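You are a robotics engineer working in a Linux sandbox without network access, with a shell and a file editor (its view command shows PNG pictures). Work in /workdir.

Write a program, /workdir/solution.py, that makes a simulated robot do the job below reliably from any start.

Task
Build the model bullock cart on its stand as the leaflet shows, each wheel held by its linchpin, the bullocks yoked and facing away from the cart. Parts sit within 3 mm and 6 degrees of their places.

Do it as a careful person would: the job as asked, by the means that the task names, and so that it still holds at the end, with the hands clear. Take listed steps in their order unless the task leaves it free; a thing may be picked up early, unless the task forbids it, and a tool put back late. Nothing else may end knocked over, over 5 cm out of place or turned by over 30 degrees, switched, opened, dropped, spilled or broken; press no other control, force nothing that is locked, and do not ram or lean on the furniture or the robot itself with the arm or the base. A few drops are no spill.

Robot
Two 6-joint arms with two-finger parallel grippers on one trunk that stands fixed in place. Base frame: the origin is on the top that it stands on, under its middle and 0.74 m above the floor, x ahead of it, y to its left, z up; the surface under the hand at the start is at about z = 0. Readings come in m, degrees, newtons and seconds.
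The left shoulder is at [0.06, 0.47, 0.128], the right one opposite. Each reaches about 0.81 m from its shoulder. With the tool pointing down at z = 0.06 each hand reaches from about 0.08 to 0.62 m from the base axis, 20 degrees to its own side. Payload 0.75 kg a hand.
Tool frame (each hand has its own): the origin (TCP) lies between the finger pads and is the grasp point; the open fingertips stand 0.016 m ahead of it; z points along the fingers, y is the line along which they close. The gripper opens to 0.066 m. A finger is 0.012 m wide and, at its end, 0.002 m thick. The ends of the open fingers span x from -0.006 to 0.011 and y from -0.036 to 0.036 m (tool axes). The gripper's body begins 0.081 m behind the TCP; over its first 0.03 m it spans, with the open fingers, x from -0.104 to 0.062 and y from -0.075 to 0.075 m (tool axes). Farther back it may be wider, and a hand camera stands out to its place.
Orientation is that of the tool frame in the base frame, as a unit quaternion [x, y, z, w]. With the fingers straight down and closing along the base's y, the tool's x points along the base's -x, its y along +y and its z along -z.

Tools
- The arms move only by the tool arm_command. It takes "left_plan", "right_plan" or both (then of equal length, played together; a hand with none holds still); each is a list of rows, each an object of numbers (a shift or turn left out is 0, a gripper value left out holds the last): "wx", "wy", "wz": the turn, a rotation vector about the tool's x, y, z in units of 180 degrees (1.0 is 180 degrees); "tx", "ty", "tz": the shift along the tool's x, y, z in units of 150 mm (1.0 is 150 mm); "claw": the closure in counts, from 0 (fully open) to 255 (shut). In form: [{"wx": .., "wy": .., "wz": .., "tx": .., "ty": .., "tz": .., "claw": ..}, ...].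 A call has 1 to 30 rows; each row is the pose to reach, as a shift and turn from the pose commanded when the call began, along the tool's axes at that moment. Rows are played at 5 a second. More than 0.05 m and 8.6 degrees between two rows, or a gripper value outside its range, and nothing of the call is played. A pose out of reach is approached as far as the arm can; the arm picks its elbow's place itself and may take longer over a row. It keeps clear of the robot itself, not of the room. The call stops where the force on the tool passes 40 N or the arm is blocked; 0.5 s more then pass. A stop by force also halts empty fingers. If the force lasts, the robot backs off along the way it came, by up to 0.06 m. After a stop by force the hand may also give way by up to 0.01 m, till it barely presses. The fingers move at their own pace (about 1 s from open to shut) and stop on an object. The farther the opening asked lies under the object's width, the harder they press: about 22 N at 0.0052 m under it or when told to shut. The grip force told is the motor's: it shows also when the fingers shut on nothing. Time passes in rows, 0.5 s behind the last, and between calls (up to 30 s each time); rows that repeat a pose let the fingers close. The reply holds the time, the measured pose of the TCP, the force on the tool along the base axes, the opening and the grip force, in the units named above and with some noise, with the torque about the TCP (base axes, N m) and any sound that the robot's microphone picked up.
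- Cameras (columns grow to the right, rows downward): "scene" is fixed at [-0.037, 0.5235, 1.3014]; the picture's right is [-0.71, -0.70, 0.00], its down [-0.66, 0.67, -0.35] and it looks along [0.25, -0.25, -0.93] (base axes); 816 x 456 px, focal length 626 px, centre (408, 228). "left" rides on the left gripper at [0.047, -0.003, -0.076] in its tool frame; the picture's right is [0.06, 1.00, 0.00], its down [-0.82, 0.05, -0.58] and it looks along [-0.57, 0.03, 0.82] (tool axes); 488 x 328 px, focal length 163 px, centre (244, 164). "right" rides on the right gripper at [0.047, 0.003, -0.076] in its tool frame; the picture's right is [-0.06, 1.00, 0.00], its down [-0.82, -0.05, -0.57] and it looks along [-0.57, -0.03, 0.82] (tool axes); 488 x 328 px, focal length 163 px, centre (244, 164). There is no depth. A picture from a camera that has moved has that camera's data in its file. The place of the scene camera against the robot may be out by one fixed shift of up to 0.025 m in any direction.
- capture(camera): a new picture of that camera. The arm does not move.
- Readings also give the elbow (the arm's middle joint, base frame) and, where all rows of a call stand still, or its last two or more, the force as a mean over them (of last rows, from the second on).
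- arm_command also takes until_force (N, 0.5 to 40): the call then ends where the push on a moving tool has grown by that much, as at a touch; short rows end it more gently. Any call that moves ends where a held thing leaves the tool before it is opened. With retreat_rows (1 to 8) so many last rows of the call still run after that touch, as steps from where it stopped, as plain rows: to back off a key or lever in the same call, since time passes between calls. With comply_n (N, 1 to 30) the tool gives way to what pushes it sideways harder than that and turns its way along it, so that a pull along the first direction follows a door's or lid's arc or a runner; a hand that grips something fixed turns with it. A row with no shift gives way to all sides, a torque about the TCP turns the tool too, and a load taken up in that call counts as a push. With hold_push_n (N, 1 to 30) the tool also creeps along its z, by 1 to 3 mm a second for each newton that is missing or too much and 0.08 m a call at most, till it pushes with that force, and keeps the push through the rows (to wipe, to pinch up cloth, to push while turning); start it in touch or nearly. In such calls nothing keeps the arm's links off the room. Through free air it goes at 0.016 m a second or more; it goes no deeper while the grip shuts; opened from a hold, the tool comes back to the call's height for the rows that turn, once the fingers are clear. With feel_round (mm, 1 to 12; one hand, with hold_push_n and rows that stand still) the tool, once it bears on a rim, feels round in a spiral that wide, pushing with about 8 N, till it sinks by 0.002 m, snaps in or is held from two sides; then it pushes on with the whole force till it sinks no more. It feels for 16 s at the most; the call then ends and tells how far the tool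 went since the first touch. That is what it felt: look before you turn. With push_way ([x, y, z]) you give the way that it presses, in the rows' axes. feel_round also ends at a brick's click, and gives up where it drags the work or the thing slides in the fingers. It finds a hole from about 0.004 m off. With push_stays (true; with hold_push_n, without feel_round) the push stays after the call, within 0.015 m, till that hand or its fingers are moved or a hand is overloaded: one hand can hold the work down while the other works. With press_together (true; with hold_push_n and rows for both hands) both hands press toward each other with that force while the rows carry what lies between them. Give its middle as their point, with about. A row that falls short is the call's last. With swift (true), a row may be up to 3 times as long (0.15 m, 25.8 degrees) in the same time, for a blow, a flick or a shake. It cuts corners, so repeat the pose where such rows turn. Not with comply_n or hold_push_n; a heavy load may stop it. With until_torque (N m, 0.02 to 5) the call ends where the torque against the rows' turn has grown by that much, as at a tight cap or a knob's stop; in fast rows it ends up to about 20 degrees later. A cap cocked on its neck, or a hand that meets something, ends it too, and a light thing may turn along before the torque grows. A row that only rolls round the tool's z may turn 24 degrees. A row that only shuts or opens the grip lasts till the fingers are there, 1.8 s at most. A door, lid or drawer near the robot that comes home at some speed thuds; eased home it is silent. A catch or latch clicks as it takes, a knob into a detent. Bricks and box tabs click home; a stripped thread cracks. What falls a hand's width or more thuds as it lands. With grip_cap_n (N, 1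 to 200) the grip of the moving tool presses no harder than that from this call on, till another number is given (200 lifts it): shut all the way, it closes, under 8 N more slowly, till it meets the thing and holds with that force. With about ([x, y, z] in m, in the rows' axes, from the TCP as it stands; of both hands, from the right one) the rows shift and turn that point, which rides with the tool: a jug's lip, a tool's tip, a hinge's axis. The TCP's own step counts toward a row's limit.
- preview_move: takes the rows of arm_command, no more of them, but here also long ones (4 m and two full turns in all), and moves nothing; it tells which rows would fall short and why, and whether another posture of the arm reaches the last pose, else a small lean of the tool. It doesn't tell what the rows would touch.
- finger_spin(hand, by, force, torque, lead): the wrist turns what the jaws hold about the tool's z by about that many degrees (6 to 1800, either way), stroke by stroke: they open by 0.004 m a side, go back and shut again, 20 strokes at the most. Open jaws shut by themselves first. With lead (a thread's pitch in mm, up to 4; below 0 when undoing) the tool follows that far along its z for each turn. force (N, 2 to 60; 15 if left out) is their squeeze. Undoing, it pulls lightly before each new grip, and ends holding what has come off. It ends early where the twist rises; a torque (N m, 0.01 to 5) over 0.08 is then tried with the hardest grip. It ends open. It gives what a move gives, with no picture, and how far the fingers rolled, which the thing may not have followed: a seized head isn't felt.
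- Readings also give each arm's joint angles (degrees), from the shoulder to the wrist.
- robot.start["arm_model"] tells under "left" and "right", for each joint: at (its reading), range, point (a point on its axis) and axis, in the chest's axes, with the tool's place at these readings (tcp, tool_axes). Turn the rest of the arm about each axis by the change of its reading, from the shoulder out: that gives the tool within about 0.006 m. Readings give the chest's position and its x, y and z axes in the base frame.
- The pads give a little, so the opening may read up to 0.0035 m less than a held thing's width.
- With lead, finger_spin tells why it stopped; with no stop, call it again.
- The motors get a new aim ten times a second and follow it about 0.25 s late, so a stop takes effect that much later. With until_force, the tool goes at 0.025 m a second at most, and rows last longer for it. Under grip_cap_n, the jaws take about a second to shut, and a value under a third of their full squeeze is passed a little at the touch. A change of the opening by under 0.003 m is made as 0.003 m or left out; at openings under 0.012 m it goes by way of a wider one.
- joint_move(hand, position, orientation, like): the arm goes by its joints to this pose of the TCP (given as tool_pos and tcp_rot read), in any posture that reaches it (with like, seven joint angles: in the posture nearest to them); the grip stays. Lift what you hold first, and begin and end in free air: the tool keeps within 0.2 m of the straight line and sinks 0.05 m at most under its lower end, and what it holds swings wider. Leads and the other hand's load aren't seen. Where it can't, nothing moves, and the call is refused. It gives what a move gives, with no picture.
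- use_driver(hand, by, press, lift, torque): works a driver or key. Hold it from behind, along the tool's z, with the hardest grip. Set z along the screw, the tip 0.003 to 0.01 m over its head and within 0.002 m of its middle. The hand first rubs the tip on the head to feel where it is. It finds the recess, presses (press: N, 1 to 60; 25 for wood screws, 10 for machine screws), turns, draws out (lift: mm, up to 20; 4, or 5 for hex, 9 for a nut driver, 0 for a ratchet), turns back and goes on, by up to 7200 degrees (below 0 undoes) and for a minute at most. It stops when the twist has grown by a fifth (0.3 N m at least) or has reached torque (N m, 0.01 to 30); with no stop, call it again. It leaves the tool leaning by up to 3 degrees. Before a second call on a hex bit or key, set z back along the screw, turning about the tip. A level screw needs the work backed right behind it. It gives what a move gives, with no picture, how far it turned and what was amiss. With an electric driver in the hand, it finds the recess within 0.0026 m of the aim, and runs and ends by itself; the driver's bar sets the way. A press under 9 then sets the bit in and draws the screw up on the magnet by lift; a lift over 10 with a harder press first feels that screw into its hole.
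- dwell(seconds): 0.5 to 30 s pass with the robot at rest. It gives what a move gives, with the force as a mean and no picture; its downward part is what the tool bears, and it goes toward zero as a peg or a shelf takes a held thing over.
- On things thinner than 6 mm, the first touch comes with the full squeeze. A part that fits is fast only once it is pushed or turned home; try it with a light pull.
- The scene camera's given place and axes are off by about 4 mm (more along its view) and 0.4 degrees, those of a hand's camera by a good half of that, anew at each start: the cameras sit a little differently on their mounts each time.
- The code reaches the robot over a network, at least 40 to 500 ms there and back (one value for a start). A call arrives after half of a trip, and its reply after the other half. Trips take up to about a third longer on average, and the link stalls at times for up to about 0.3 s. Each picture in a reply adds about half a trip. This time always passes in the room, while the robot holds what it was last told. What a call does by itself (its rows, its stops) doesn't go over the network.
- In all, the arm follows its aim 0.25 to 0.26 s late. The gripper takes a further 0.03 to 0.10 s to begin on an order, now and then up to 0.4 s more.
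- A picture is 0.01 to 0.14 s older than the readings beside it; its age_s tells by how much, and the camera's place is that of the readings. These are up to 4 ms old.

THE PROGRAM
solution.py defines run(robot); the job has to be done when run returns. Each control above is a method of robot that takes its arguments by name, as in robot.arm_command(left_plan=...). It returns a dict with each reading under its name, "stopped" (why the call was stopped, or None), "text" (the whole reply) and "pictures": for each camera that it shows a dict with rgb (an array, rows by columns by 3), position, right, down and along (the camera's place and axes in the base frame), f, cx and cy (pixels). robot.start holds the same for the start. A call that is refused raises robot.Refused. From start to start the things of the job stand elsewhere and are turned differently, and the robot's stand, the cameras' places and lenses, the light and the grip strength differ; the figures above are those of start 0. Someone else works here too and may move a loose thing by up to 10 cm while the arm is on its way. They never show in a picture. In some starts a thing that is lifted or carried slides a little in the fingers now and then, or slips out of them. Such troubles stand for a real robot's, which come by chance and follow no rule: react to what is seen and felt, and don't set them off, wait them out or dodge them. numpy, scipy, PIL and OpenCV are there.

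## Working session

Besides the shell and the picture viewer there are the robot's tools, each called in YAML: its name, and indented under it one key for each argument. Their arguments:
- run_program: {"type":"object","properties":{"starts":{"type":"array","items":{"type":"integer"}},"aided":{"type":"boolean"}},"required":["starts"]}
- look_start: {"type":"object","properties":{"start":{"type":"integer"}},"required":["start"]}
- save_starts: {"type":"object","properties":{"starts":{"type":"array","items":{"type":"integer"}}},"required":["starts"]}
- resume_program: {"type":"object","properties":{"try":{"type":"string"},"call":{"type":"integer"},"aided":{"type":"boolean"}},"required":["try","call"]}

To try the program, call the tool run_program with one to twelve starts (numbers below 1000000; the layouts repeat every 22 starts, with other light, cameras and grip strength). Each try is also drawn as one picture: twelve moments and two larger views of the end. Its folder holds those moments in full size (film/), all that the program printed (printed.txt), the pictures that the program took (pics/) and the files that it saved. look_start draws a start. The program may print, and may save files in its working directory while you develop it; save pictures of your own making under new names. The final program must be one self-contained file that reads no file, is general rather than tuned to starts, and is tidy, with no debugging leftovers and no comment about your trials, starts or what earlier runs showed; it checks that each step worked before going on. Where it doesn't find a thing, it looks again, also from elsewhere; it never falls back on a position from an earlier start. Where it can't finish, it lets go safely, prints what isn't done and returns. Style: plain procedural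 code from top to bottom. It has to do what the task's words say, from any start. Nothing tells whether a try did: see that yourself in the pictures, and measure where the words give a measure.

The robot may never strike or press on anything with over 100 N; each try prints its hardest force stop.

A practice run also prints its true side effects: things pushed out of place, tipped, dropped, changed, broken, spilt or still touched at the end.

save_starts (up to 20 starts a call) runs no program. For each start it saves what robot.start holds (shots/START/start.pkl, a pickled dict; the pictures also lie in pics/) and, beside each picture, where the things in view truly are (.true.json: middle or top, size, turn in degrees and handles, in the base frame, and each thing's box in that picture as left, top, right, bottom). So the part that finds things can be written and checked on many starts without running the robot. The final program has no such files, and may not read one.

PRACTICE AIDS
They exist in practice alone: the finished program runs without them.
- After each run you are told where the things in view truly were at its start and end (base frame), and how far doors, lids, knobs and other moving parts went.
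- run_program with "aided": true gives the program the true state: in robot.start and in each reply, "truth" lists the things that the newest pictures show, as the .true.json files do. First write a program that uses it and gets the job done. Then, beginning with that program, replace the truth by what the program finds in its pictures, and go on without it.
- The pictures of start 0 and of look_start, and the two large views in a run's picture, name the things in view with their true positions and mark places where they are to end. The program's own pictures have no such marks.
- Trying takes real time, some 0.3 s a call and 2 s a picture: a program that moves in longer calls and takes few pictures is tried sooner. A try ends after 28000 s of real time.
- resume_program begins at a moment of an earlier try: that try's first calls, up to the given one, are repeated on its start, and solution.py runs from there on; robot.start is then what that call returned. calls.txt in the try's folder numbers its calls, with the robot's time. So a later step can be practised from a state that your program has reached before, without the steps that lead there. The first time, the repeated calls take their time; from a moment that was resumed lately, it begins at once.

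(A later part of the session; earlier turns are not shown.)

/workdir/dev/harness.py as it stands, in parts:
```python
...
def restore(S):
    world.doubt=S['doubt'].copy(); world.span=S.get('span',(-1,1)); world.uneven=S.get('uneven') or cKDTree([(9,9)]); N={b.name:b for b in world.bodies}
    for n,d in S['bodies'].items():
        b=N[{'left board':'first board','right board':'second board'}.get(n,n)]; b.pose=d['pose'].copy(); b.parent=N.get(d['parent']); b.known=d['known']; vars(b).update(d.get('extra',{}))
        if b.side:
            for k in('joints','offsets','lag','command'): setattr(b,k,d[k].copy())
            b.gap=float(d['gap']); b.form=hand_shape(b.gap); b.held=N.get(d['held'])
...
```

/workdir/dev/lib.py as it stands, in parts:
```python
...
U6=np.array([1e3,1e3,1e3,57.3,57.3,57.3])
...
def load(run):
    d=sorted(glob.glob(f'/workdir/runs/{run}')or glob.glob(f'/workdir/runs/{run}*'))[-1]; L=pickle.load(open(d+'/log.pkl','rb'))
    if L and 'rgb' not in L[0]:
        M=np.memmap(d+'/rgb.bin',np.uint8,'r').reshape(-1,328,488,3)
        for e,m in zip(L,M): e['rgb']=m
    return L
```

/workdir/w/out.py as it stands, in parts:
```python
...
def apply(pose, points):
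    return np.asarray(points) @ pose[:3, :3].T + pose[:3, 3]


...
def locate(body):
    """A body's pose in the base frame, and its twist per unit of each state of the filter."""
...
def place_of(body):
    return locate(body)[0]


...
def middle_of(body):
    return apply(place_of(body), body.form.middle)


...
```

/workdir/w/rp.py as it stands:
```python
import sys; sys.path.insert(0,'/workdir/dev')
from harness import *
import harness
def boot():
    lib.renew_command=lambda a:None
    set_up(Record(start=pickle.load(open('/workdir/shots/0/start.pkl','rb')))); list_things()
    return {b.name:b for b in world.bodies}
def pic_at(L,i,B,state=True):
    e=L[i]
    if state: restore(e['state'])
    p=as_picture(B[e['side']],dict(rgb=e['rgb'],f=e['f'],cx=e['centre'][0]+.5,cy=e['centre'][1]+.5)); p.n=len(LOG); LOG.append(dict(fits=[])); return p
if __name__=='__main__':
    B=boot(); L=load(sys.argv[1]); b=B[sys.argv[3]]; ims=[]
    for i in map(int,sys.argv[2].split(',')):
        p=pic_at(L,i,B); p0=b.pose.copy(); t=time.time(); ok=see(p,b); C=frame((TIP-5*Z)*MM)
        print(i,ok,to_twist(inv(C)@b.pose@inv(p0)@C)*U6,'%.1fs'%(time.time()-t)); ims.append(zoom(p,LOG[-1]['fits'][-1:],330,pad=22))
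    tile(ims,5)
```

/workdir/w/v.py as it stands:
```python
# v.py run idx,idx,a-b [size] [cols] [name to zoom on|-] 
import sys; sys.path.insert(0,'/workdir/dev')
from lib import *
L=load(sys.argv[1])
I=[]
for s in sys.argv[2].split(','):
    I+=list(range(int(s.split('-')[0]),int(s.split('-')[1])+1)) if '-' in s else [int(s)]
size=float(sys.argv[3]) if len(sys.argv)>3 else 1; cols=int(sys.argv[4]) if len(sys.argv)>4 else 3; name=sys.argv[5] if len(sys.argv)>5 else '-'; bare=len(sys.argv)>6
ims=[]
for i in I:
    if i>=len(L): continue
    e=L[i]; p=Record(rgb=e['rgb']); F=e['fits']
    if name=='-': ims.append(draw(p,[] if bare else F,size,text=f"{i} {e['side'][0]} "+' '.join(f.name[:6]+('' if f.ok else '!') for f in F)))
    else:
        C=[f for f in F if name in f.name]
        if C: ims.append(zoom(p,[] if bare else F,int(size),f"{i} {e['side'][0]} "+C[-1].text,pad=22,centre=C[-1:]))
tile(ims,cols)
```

```bash
cd /workdir; awk -F'[][]' '$2>=605 && $2<=656' runs/038_start15/notes.txt | grep -v "CHECK" | cut -c1-170; python3 w/v.py 038_start15 207,208,209,210,211,212 400 3
```

```text
[605] identify left linchpin True [2.71 2.34] [188.19 346.1   15.26]
[605] views left left linchpin 45 45 16.85 (np.float64(0.1094036229720252), np.float64(0.16940362297202521))
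[607]  pic208 l left linchpin n75 s0.75 m0.74 e2.7 x34 
[614] plan left linchpin left w 11.50 [ 0.03 -0.99 -0.11] 100 8.42 1 [-0.02  0.16 -0.99]
[617]  pic209 l second board n149 s0.98 m0.85 e4.2 x0 WIDE 
[617]  pic209 l left linchpin n68 s0.72 m0.68 e2.0 x1 
[618] settle 0 1.13 [ 0.02  0.22 -0.1  -0.03 -0.21  0.04] [-1.  1.  1.  1. -1. -1.]
[619]  pic210 l left linchpin n73 s0.71 m0.66 e1.9 x1 
[620] settle 0 1.81 [-0.1  -0.51  0.05  0.13  0.51 -0.17] [-1.  1.  1.  1. -1. -1.]
[621] settle 1 4.76 [ 0.02 -1.23 -0.39  0.02  1.07  0.48] [-1.  1.  1.  1. -1. -1.]
[622] settle 2 2.37 [-0.29  0.53  0.25  0.22 -0.44 -0.79] [-0.  1.  1.  1. -1. -1.]
[623] settle 3 1.76 [ 0.06  0.06  0.29 -0.33 -0.38  0.21] [-1.  1.  1.  1. -1. -1.]
[624] settle 4 1.48 [-0.3   0.71 -0.12  0.29 -0.18 -0.1 ] [-0.  1.  1.  1. -1. -1.]
[625]  pic211 l left linchpin n71 s0.68 m0.61 e1.5 x3 WIDE 
[626] settle 0 0.83 [-0.03  0.1  -0.03 -0.16 -0.13  0.21] [-1.  1.  1.  1. -1. -1.]
[627] settle 1 1.18 [ 0.06  0.13  0.2   0.03 -0.28  0.15] [-0.  1.  1.  1. -1. -1.]
[628] settle 2 0.84 [-0.43  0.    0.02  0.18 -0.05 -0.31] [-0.  1.  1.  1. -1. -1.]
[629] settle 3 1.79 [-0.4   0.26  0.21  0.07 -0.38 -0.46] [-1.  1.  1.  1. -1. -1.]
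[630] !! arm_command stopped in row 14 (left hand): the force on the tool passed its limit at 40 N (the readings are from after the stop); the commanded pose is now the m
[632] the left arm was stopped near its goal
[632] views left left linchpin 45 45 21.35 (np.float64(0.1094036229720252), np.float64(0.16940362297202521))
[634]  pic212 l left linchpin n75 s0.87 m0.82 e3.1 x11 
[654] plan left linchpin left w 37.00 [ 0.13 -0.99  0.03] 67 11.38 2 [ 0.06  0.01 -1.  ]Traceback (most recent call last):
  File "/workdir/w/v.py", line 13, in <module>
    if name=='-': ims.append(draw(p,[] if bare else F,size,text=f"{i} {e['side'][0]} "+' '.join(f.name[:6]+('' if f.ok else '!') for f in F)))
                             ~~~~^^^^^^^^^^^^^^^^^^^^^^^^^^^^^^^^^^^^^^^^^^^^^^^^^^^^^^^^^^^^^^^^^^^^^^^^^^^^^^^^^^^^^^^^^^^^^^^^^^^^^^^^^^^^
  File "/workdir/dev/lib.py", line 9, in draw
    im=cv2.resize(pic.rgb[...,::-1].astype(np.uint8),None,fx=s,fy=s,interpolation=cv2.INTER_CUBIC)
cv2.error: OpenCV(4.12.0) /io/opencv/modules/core/src/alloc.cpp:73: error: (-4:Insufficient memory) Failed to allocate 76830720000 bytes in function 'OutOfMemoryError'
```

View /workdir/w/a.png

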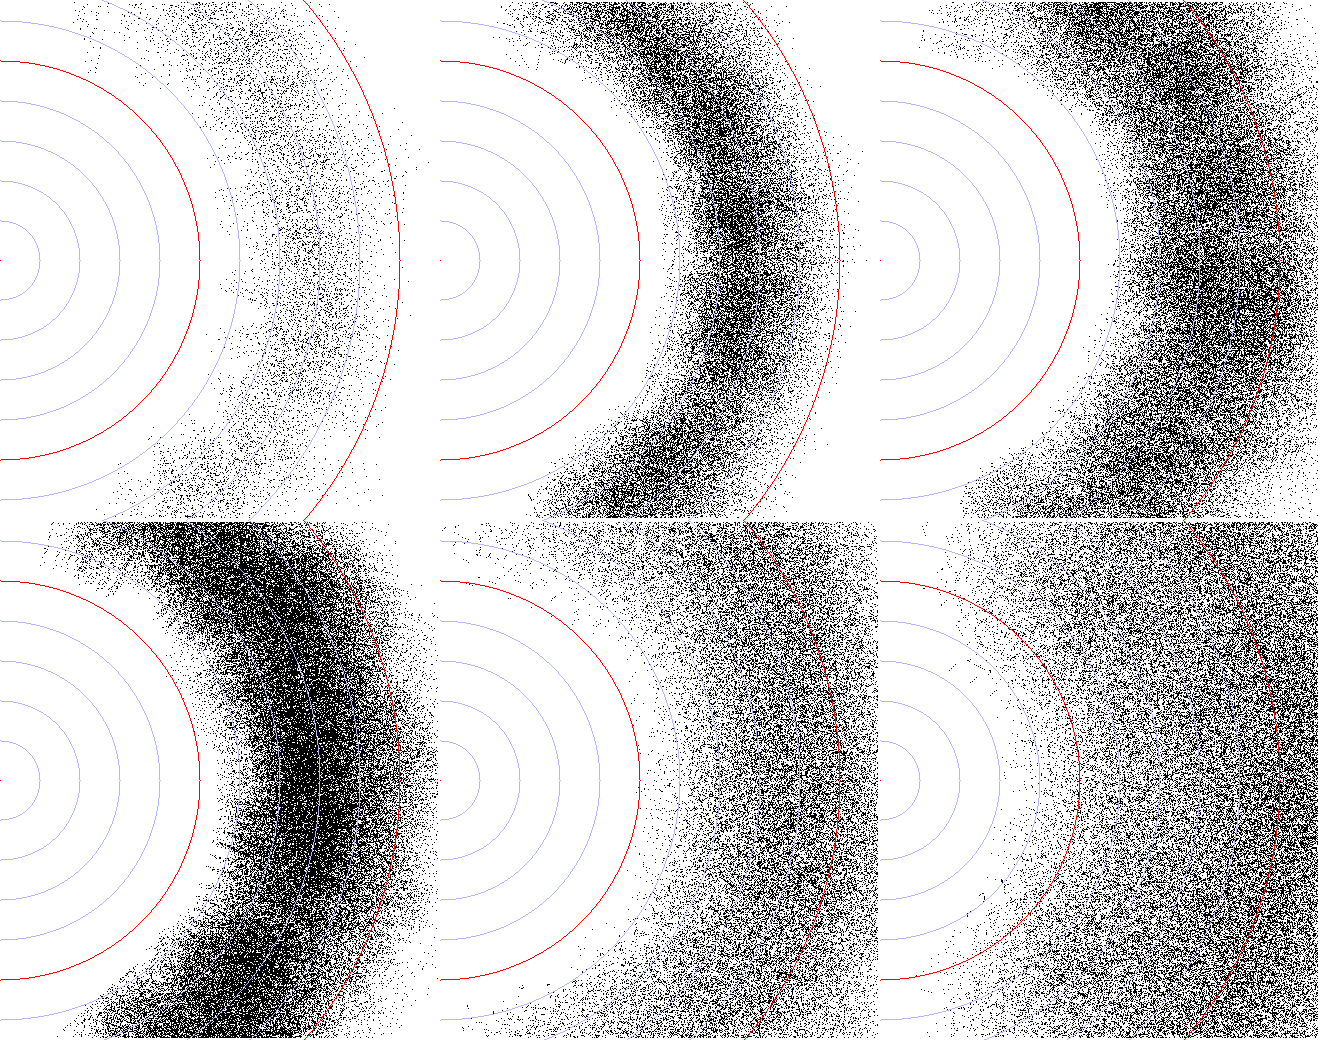

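```bash
cd /workdir; export OMP_NUM_THREADS=1; cat > w/y.py <<'E'
import pickle,sys,numpy as np
sys.path.insert(0,'/workdir/w')
from rp import *
B=boot()
L=pickle.load(open(f'runs/{sys.argv[1]}/log.pkl','rb')); p=B[sys.argv[3]]
for i in map(int,sys.argv[2].split(',')):
    e=L[i]; restore(e['state']); a=B[e['side']]; bd=min(world.landmarks[1:],key=lambda b:norm(middle_of(b)-middle_of(p)))
    print(i,'est',middle_of(p)/MM,place_of(p)[:3,2],'sd',np.sqrt(np.diag(locate(p)[1]@world.doubt@locate(p)[1].T))*U6,'board',middle_of(bd)/MM,'tip',apply(place_of(a),FINGERTIPS)[0]/MM,'off',a.offsets/DEG)
    print('   ',[(t['name'][-6:],t['centre'],t.get('yaw')) for t in e['truth'] if 'linchpin' in t['name'] or 'wheel board' in t['name']])
E
python3 w/y.py 038_start15 208,209,210,211,212,213 "left linchpin"; python3 w/v.py 038_start15 208,209,210,211,212 400 3 "left linchpin"
```

```text
208 est [188.19 346.1   15.26] [-0.62 -0.77 -0.16] sd [ 0.54  2.56  0.72  3.51  0.86 10.39] board [353.89 347.32   6.75] tip [205.18 340.03  49.29] off [ 0.42 -0.12  0.27 -1.54 -1.31  0.54]
    [('nchpin', [0.471, 0.088, 0.035], 128.0), ('nchpin', [0.184, 0.348, 0.006], -37.0), (' board', [0.351, 0.349, 0.007], -90.0)]
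209 est [186.44 347.25   7.88] [-0.61 -0.79 -0.  ] sd [0.53 1.46 0.44 2.06 0.76 9.5 ] board [353.91 347.35   6.81] tip [179.98 340.8   41.76] off [ 0.42 -0.13  0.28 -1.53 -1.31  0.54]
    [('nchpin', [0.471, 0.088, 0.035], 128.0), ('nchpin', [0.184, 0.348, 0.006], -37.0), (' board', [0.351, 0.349, 0.007], -90.0)]
210 est [186.51 347.43   8.12] [-0.61 -0.79 -0.01] sd [0.42 1.3  0.34 1.88 0.59 8.68] board [354.84 347.46   6.81] tip [180.68 338.74  26.95] off [ 0.42 -0.13  0.28 -1.53 -1.31  0.54]
    [('nchpin', [0.471, 0.088, 0.035], 128.0), ('nchpin', [0.184, 0.348, 0.006], -37.0), (' board', [0.351, 0.349, 0.007], -90.0)]
211 est [186.49 347.29   7.6 ] [-0.61 -0.79 -0.01] sd [0.34 1.05 0.29 1.56 0.43 8.  ] board [354.87 347.4    6.8 ] tip [180.24 339.27   2.7 ] off [ 0.42 -0.13  0.28 -1.53 -1.31  0.54]
    [('nchpin', [0.471, 0.088, 0.035], 128.0), ('nchpin', [0.182, 0.35, 0.006], -37.0), (' board', [0.351, 0.349, 0.007], -90.0)]
212 est [184.47 348.57   7.51] [-0.6  -0.8  -0.03] sd [1.83 2.39 1.55 3.88 3.08 8.95] board [355.05 347.29   6.81] tip [183.58 332.25  41.72] off [ 0.42 -0.13  0.28 -1.53 -1.31  0.54]
    [('nchpin', [0.471, 0.088, 0.035], 128.0), ('nchpin', [0.177, 0.353, 0.006], 143.0), (' board', [0.351, 0.349, 0.007], -90.0)]
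213 est [181.69 352.51   9.03] [-0.6  -0.8  -0.07] sd [0.56 2.08 0.72 2.65 0.82 8.63] board [354.82 347.46   6.82] tip [184.26 351.02  42.33] off [ 0.42 -0.13  0.28 -1.53 -1.32  0.54]
    [('nchpin', [0.471, 0.088, 0.035], 128.0), ('nchpin', [0.177, 0.353, 0.006], 143.0), (' board', [0.351, 0.349, 0.007], -90.0)]
```

View /workdir/w/a.png

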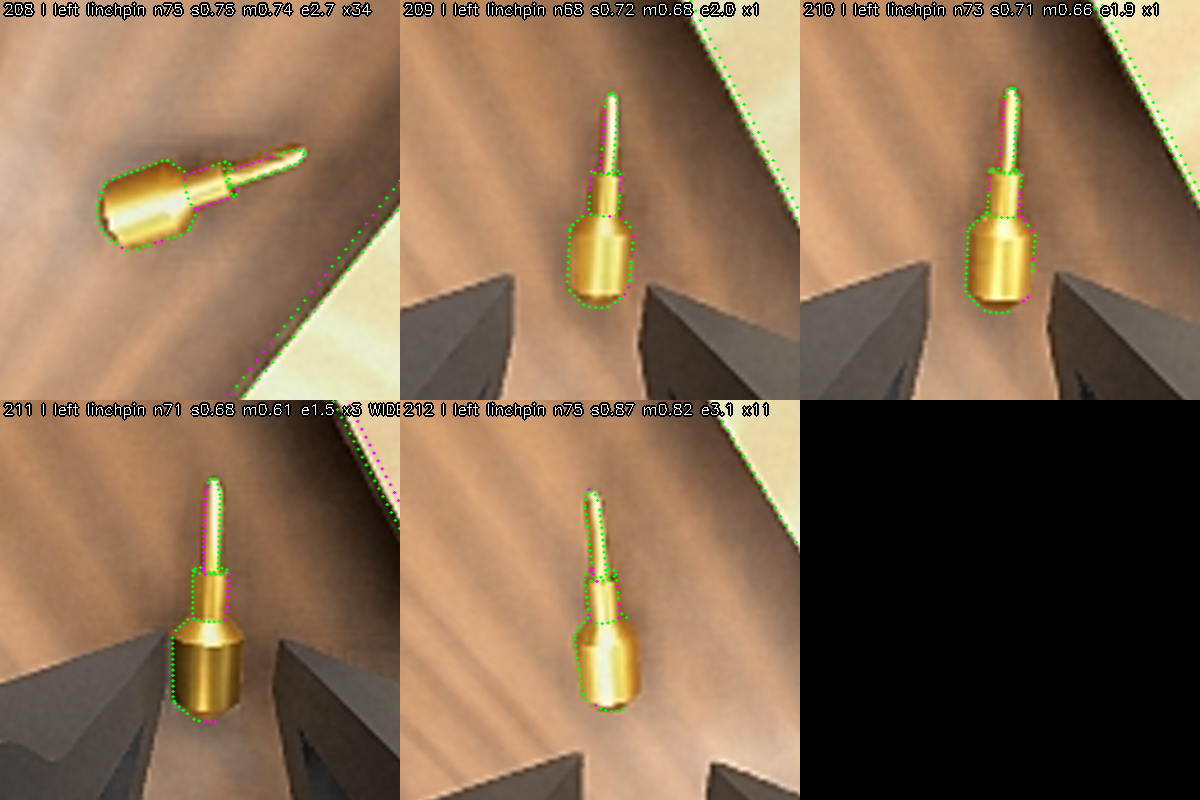

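```bash
cd /workdir; for s in 5 13 20 18 9; do echo == $s; grep -v "settle\|views\|CHECK\|pic\|aim\|shown\|identify\|lean\|caged\|nudge\|inspected" runs/038_start$s/notes.txt | awk '/plan (left|right) linchpin/{p=1} /plan white/{p=0} p' | grep "plan\|gap\|missed\|no way\|stopped\|!!\|at grip\|held" | cut -c1-150 | head -24; done
```

```text
== 5
[165] plan left linchpin left w 37.00 [ 0.27 -0.96 -0.02] 17 11.62 2 [-0.21  0.16 -0.96]
[172] at grip [ 0.68 -0.05 -0.71 -0.38 -0.39  0.38]
[173] gap 15.40 37.00
[175] the fingers missed the left linchpin
[294] plan left linchpin left w 37.00 [ 0.27 -0.96 -0.02] 100 11.15 2 [-0.21  0.16 -0.97]
[302] at grip [-0.56 -0.02 -0.03 -0.39  0.48  0.3 ]
[303] gap 35.80 37.00
[305] held inf 8.20
[317] at grip [ 0.45  0.67 -0.29 -0.43 -0.19  0.31]
[318] gap 4.60 5.50
[322] held inf 5.24
[340] at grip [-0.9   0.43  0.25 -0.02  0.17 -0.01]
[341] gap 10.60 11.50
[345] held 2.51 8.33
[398] plan right linchpin left w 37.00 [ 0.36 -0.93 -0.1 ] 17 11.73 2 [ 0.04 -0.37 -0.93]
[406] at grip [ 0.55  0.02 -0.27 -0.31 -0.22  0.01]
[407] gap 22.80 37.00
[409] the fingers missed the right linchpin
[411] no way to take the right linchpin
[413] plan right linchpin left w 37.00 [ 0.56 -0.83 -0.02] 8 12.43 2 [-0.05 -0.54 -0.84]
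[421] at grip [ 0.68  0.02 -0.4  -0.1   0.04  0.16]
[422] gap 22.80 37.00
[424] the fingers missed the right linchpin
[426] plan right linchpin left w 37.00 [ 0.18 -0.98  0.01] 27 11.25 2 [-0.   -0.17 -0.99]
== 13
[134] plan left linchpin left w 5.50 [-0. -1. -0.] 94 9.32 1 [ 0. -0. -1.]
[145] at grip [ 0.52  0.21  0.09 -0.04 -0.1   0.41]
[146] gap 0.00 5.50
[148] the fingers missed the left linchpin
[166] plan left linchpin left w 5.50 [ 0.18 -0.95  0.26] 100 8.67 1 [-0.19  0.26 -0.95]
[173] at grip [ 0.21 -0.32 -0.3  -0.13  0.    0.09]
[174] gap 4.40 5.50
[176] held inf 6.64
[188] at grip [ 0.5   0.02 -0.8  -0.05  0.08 -0.21]
[189] gap 10.50 11.50
[193] held 4.16 9.90
[281] plan right linchpin left w 37.00 [ 0.38 -0.92 -0.09] 9 12.24 2 [-0.35 -0.17 -0.92]
[295] at grip [ 0.24 -0.22 -0.7  -0.04  0.06  0.17]
[296] gap 16.30 37.00
[298] the fingers missed the right linchpin
[329] plan right linchpin left w 37.00 [ 0.21 -0.98 -0.  ] 19 11.51 2 [-0.2  -0.06 -0.98]
[336] at grip [ 0.41  0.05  0.17 -0.08 -0.2   0.26]
[337] gap 35.90 37.00
[339] held inf 8.02
[359] at grip [-0.39 -0.38 -1.2  -2.03  0.13  0.29]
[360] gap 4.40 5.50
[364] held inf 4.80
[381] at grip [ 0.61 -0.27 -0.8  -0.09  0.05  0.12]
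[382] gap 10.50 11.50
== 20
[205] plan left linchpin left w 11.50 [ 0.24 -0.91 -0.34] 100 5.46 1 [ 0.03 -0.42 -0.91]
[228] at grip [ 1.29 -1.23 -1.33  1.27 -0.34 -3.19]
[229] gap 10.60 11.50
[231] held 3.25 8.09
[311] plan right linchpin left w 37.00 [ 0.59 -0.8  -0.09] 29 14.04 2 [-0.48 -0.35 -0.8 ]
[319] at grip [ 0.31 -0.39  0.3   0.43  0.32 -0.18]
[320] gap 14.70 37.00
[322] the fingers missed the right linchpin
[347] plan right linchpin left w 37.00 [ 0.4  -0.92  0.07] 21 12.56 2 [-0.39 -0.08 -0.92]
[354] at grip [-0.04 -0.28 -0.83  0.05 -0.09  0.33]
[355] gap 35.50 37.00
[357] held inf 7.85
[372] at grip [-0.51  0.61  0.75  5.57  0.58  2.03]
[373] gap 4.60 5.50
[377] held inf 4.76
[398] at grip [ 0.16 -0.78  0.23 -0.69 -0.42  1.68]
[399] gap 10.80 11.50
[403] held 2.31 inf
== 18
[134] plan left linchpin left w 11.50 [-0.   -0.94 -0.34] 100 6.59 1 [ 0.35 -0.   -0.94]
[140] !! arm_command None t: 313.3 left hand out of reach, approached as far as the arm can: row 10 (row 10: the arm would meet the robot's body; shor
[142] the left arm was stopped near its goal
[144] plan left linchpin left w 11.50 [-0.   -0.94 -0.34] 100 6.62 1 [ 0.35 -0.01 -0.94]
[150] !! arm_command None t: 336.0 left hand out of reach, approached as far as the arm can: row 10 (row 10: the arm would meet the robot's body; shor
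[152] the left arm was stopped near its goal
[154] plan left linchpin left w 11.50 [ 0.04 -0.96 -0.27] 87 8.98 1 [ 0.3  -0.05 -0.95]
[163] at grip [ 0.74  0.27 -0.33 -0.11 -0.4   0.21]
[164] gap 10.50 11.50
[166] held 4.38 8.09
[216] plan right linchpin left w 11.50 [-0.   -0.82 -0.57] 73 6.23 1 [-0.57 -0.   -0.82]
[224] at grip [ 0.29 -0.41 -0.61 -0.14 -0.03  0.08]
[225] gap 10.50 11.50
[227] held 2.74 7.54
== 9
[144] plan left linchpin left w 5.50 [-0.24 -0.91  0.34] 35 9.89 1 [ 0.14 -0.1  -0.98]
[152] plan left linchpin left w 5.50 [-0.24 -0.91  0.34] 45 10.62 2 [ 0.17 -0.08 -0.98]
[169] at grip [ 0.14 -0.6  -1.34 -0.49  0.6   0.25]
[170] gap 4.80 5.50
[172] held inf 8.24
[193] at grip [ 0.01  0.1  -0.55 -0.01  0.14 -0.04]
[194] gap 10.50 11.50
[198] held 5.17 11.27
[341] no way to take the right linchpin
[431] no way to take the right linchpin
[471] no way to take the right linchpin
[507] no way to take the right linchpin
[536] no way to take the right linchpin
[562] no way to take the right linchpin
[598] no way to take the right linchpin
[628] plan right linchpin left w 5.50 [-0.08 -0.83  0.55] 21 20.05 2 [-0.27  0.45 -0.85]
[636] at grip [-0.6  -0.25 -0.04 -0.38 -0.14  0.42]
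[637] gap 4.80 5.50
[639] held inf inf
[639] no way to seat the right linchpin
[639] held inf inf
[639] no way to seat the right linchpin
[650] plan right linchpin left w 11.50 [-0.   -0.94 -0.34] 100 6.41 1 [ 0.17  0.31 -0.94]
[659] at grip [-0.21  0.41 -0.2   0.07  0.22  0.19]
```

```bash
cd /workdir; wc -l src/*; ls w dev
```

```text
     6 src/head.txt
   197 src/p1_geometry.py
   117 src/p2_shapes.py
   266 src/p3_edges.py
   140 src/p4_filter.py
   316 src/p5_motion.py
   207 src/p6_looking.py
   234 src/p6x_search.py
   296 src/p7_planning.py
   274 src/p8_actions.py
    68 src/p8x_pins.py
    79 src/p9_job.py
  2200 total
dev:
__pycache__
ba.py
ba2.py
ba3.py
c1.py
c2.py
c3.py
c4.py
c5.py
c6.py
cal.py
drv.py
harness.py
kin.py
lib.py
models.py
par.py
rect.py
stuck.py
t1.py
t2.py
t3.py
t4.py
t5.py
t6.py
t7.py
t8.py
t9.py
vis.py

w:
M0.pkl
M1.pkl
a.png
a0.png
a1.png
a2.png
a3.png
a_left.png
a_right.png
b.png
b1.py
ba8.pkl
ba8b.pkl
ba8c.pkl
ba_bed.png
ba_bullock.png
ba_doll.png
ba_pin.png
ba_rail.png
ba_wheel.png
ba_yoke.png
base.pkl
bb.sh
bench.pkl
bench.py
build.py
cal8.pkl
col.pkl
col.py
col2.py
d1.py
d2.py
d_a.pkl
d_b.pkl
dd.sh
e1.py
e2.py
e3.py
e4.py
e5.py
ev.py
f1.py
fin.py
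grid.py
ims_10.pkl
ims_12.pkl
ims_15.pkl
ims_3.pkl
ims_4.pkl
ims_7.pkl
kb.py
kb_018_start0.pkl
kb_018_start1.pkl
kb_018_start2.pkl
kin0.pkl
kin12.pkl
ko.pkl
ko.py
ko2.py
ko3.pkl
ko3.py
ko4.py
l.py
mask.png
mk.sh
mkbench.py
mont.py
mv.py
n.sh
o0.txt
o1.txt
out.py
p1.py
par.pkl
par_bed.pkl
par_bullock.pkl
par_doll.pkl
par_pin.pkl
par_rail.pkl
par_wheel.pkl
par_yoke.pkl
prof.out
pt.py
pt2.py
q1.py
q2.py
q3.py
q4.py
q5.py
q6.py
q7.py
q8.py
rp.py
s0_left.png
s0_right.png
s0_scene.png
src_c2
src_c3
src_c4
src_c5
src_c6
src_old
sub.py
t.py
tab.py
tri.py
v.py
var.py
wide.py
x.py
y.py
z.py
z1.py
z2.py
```

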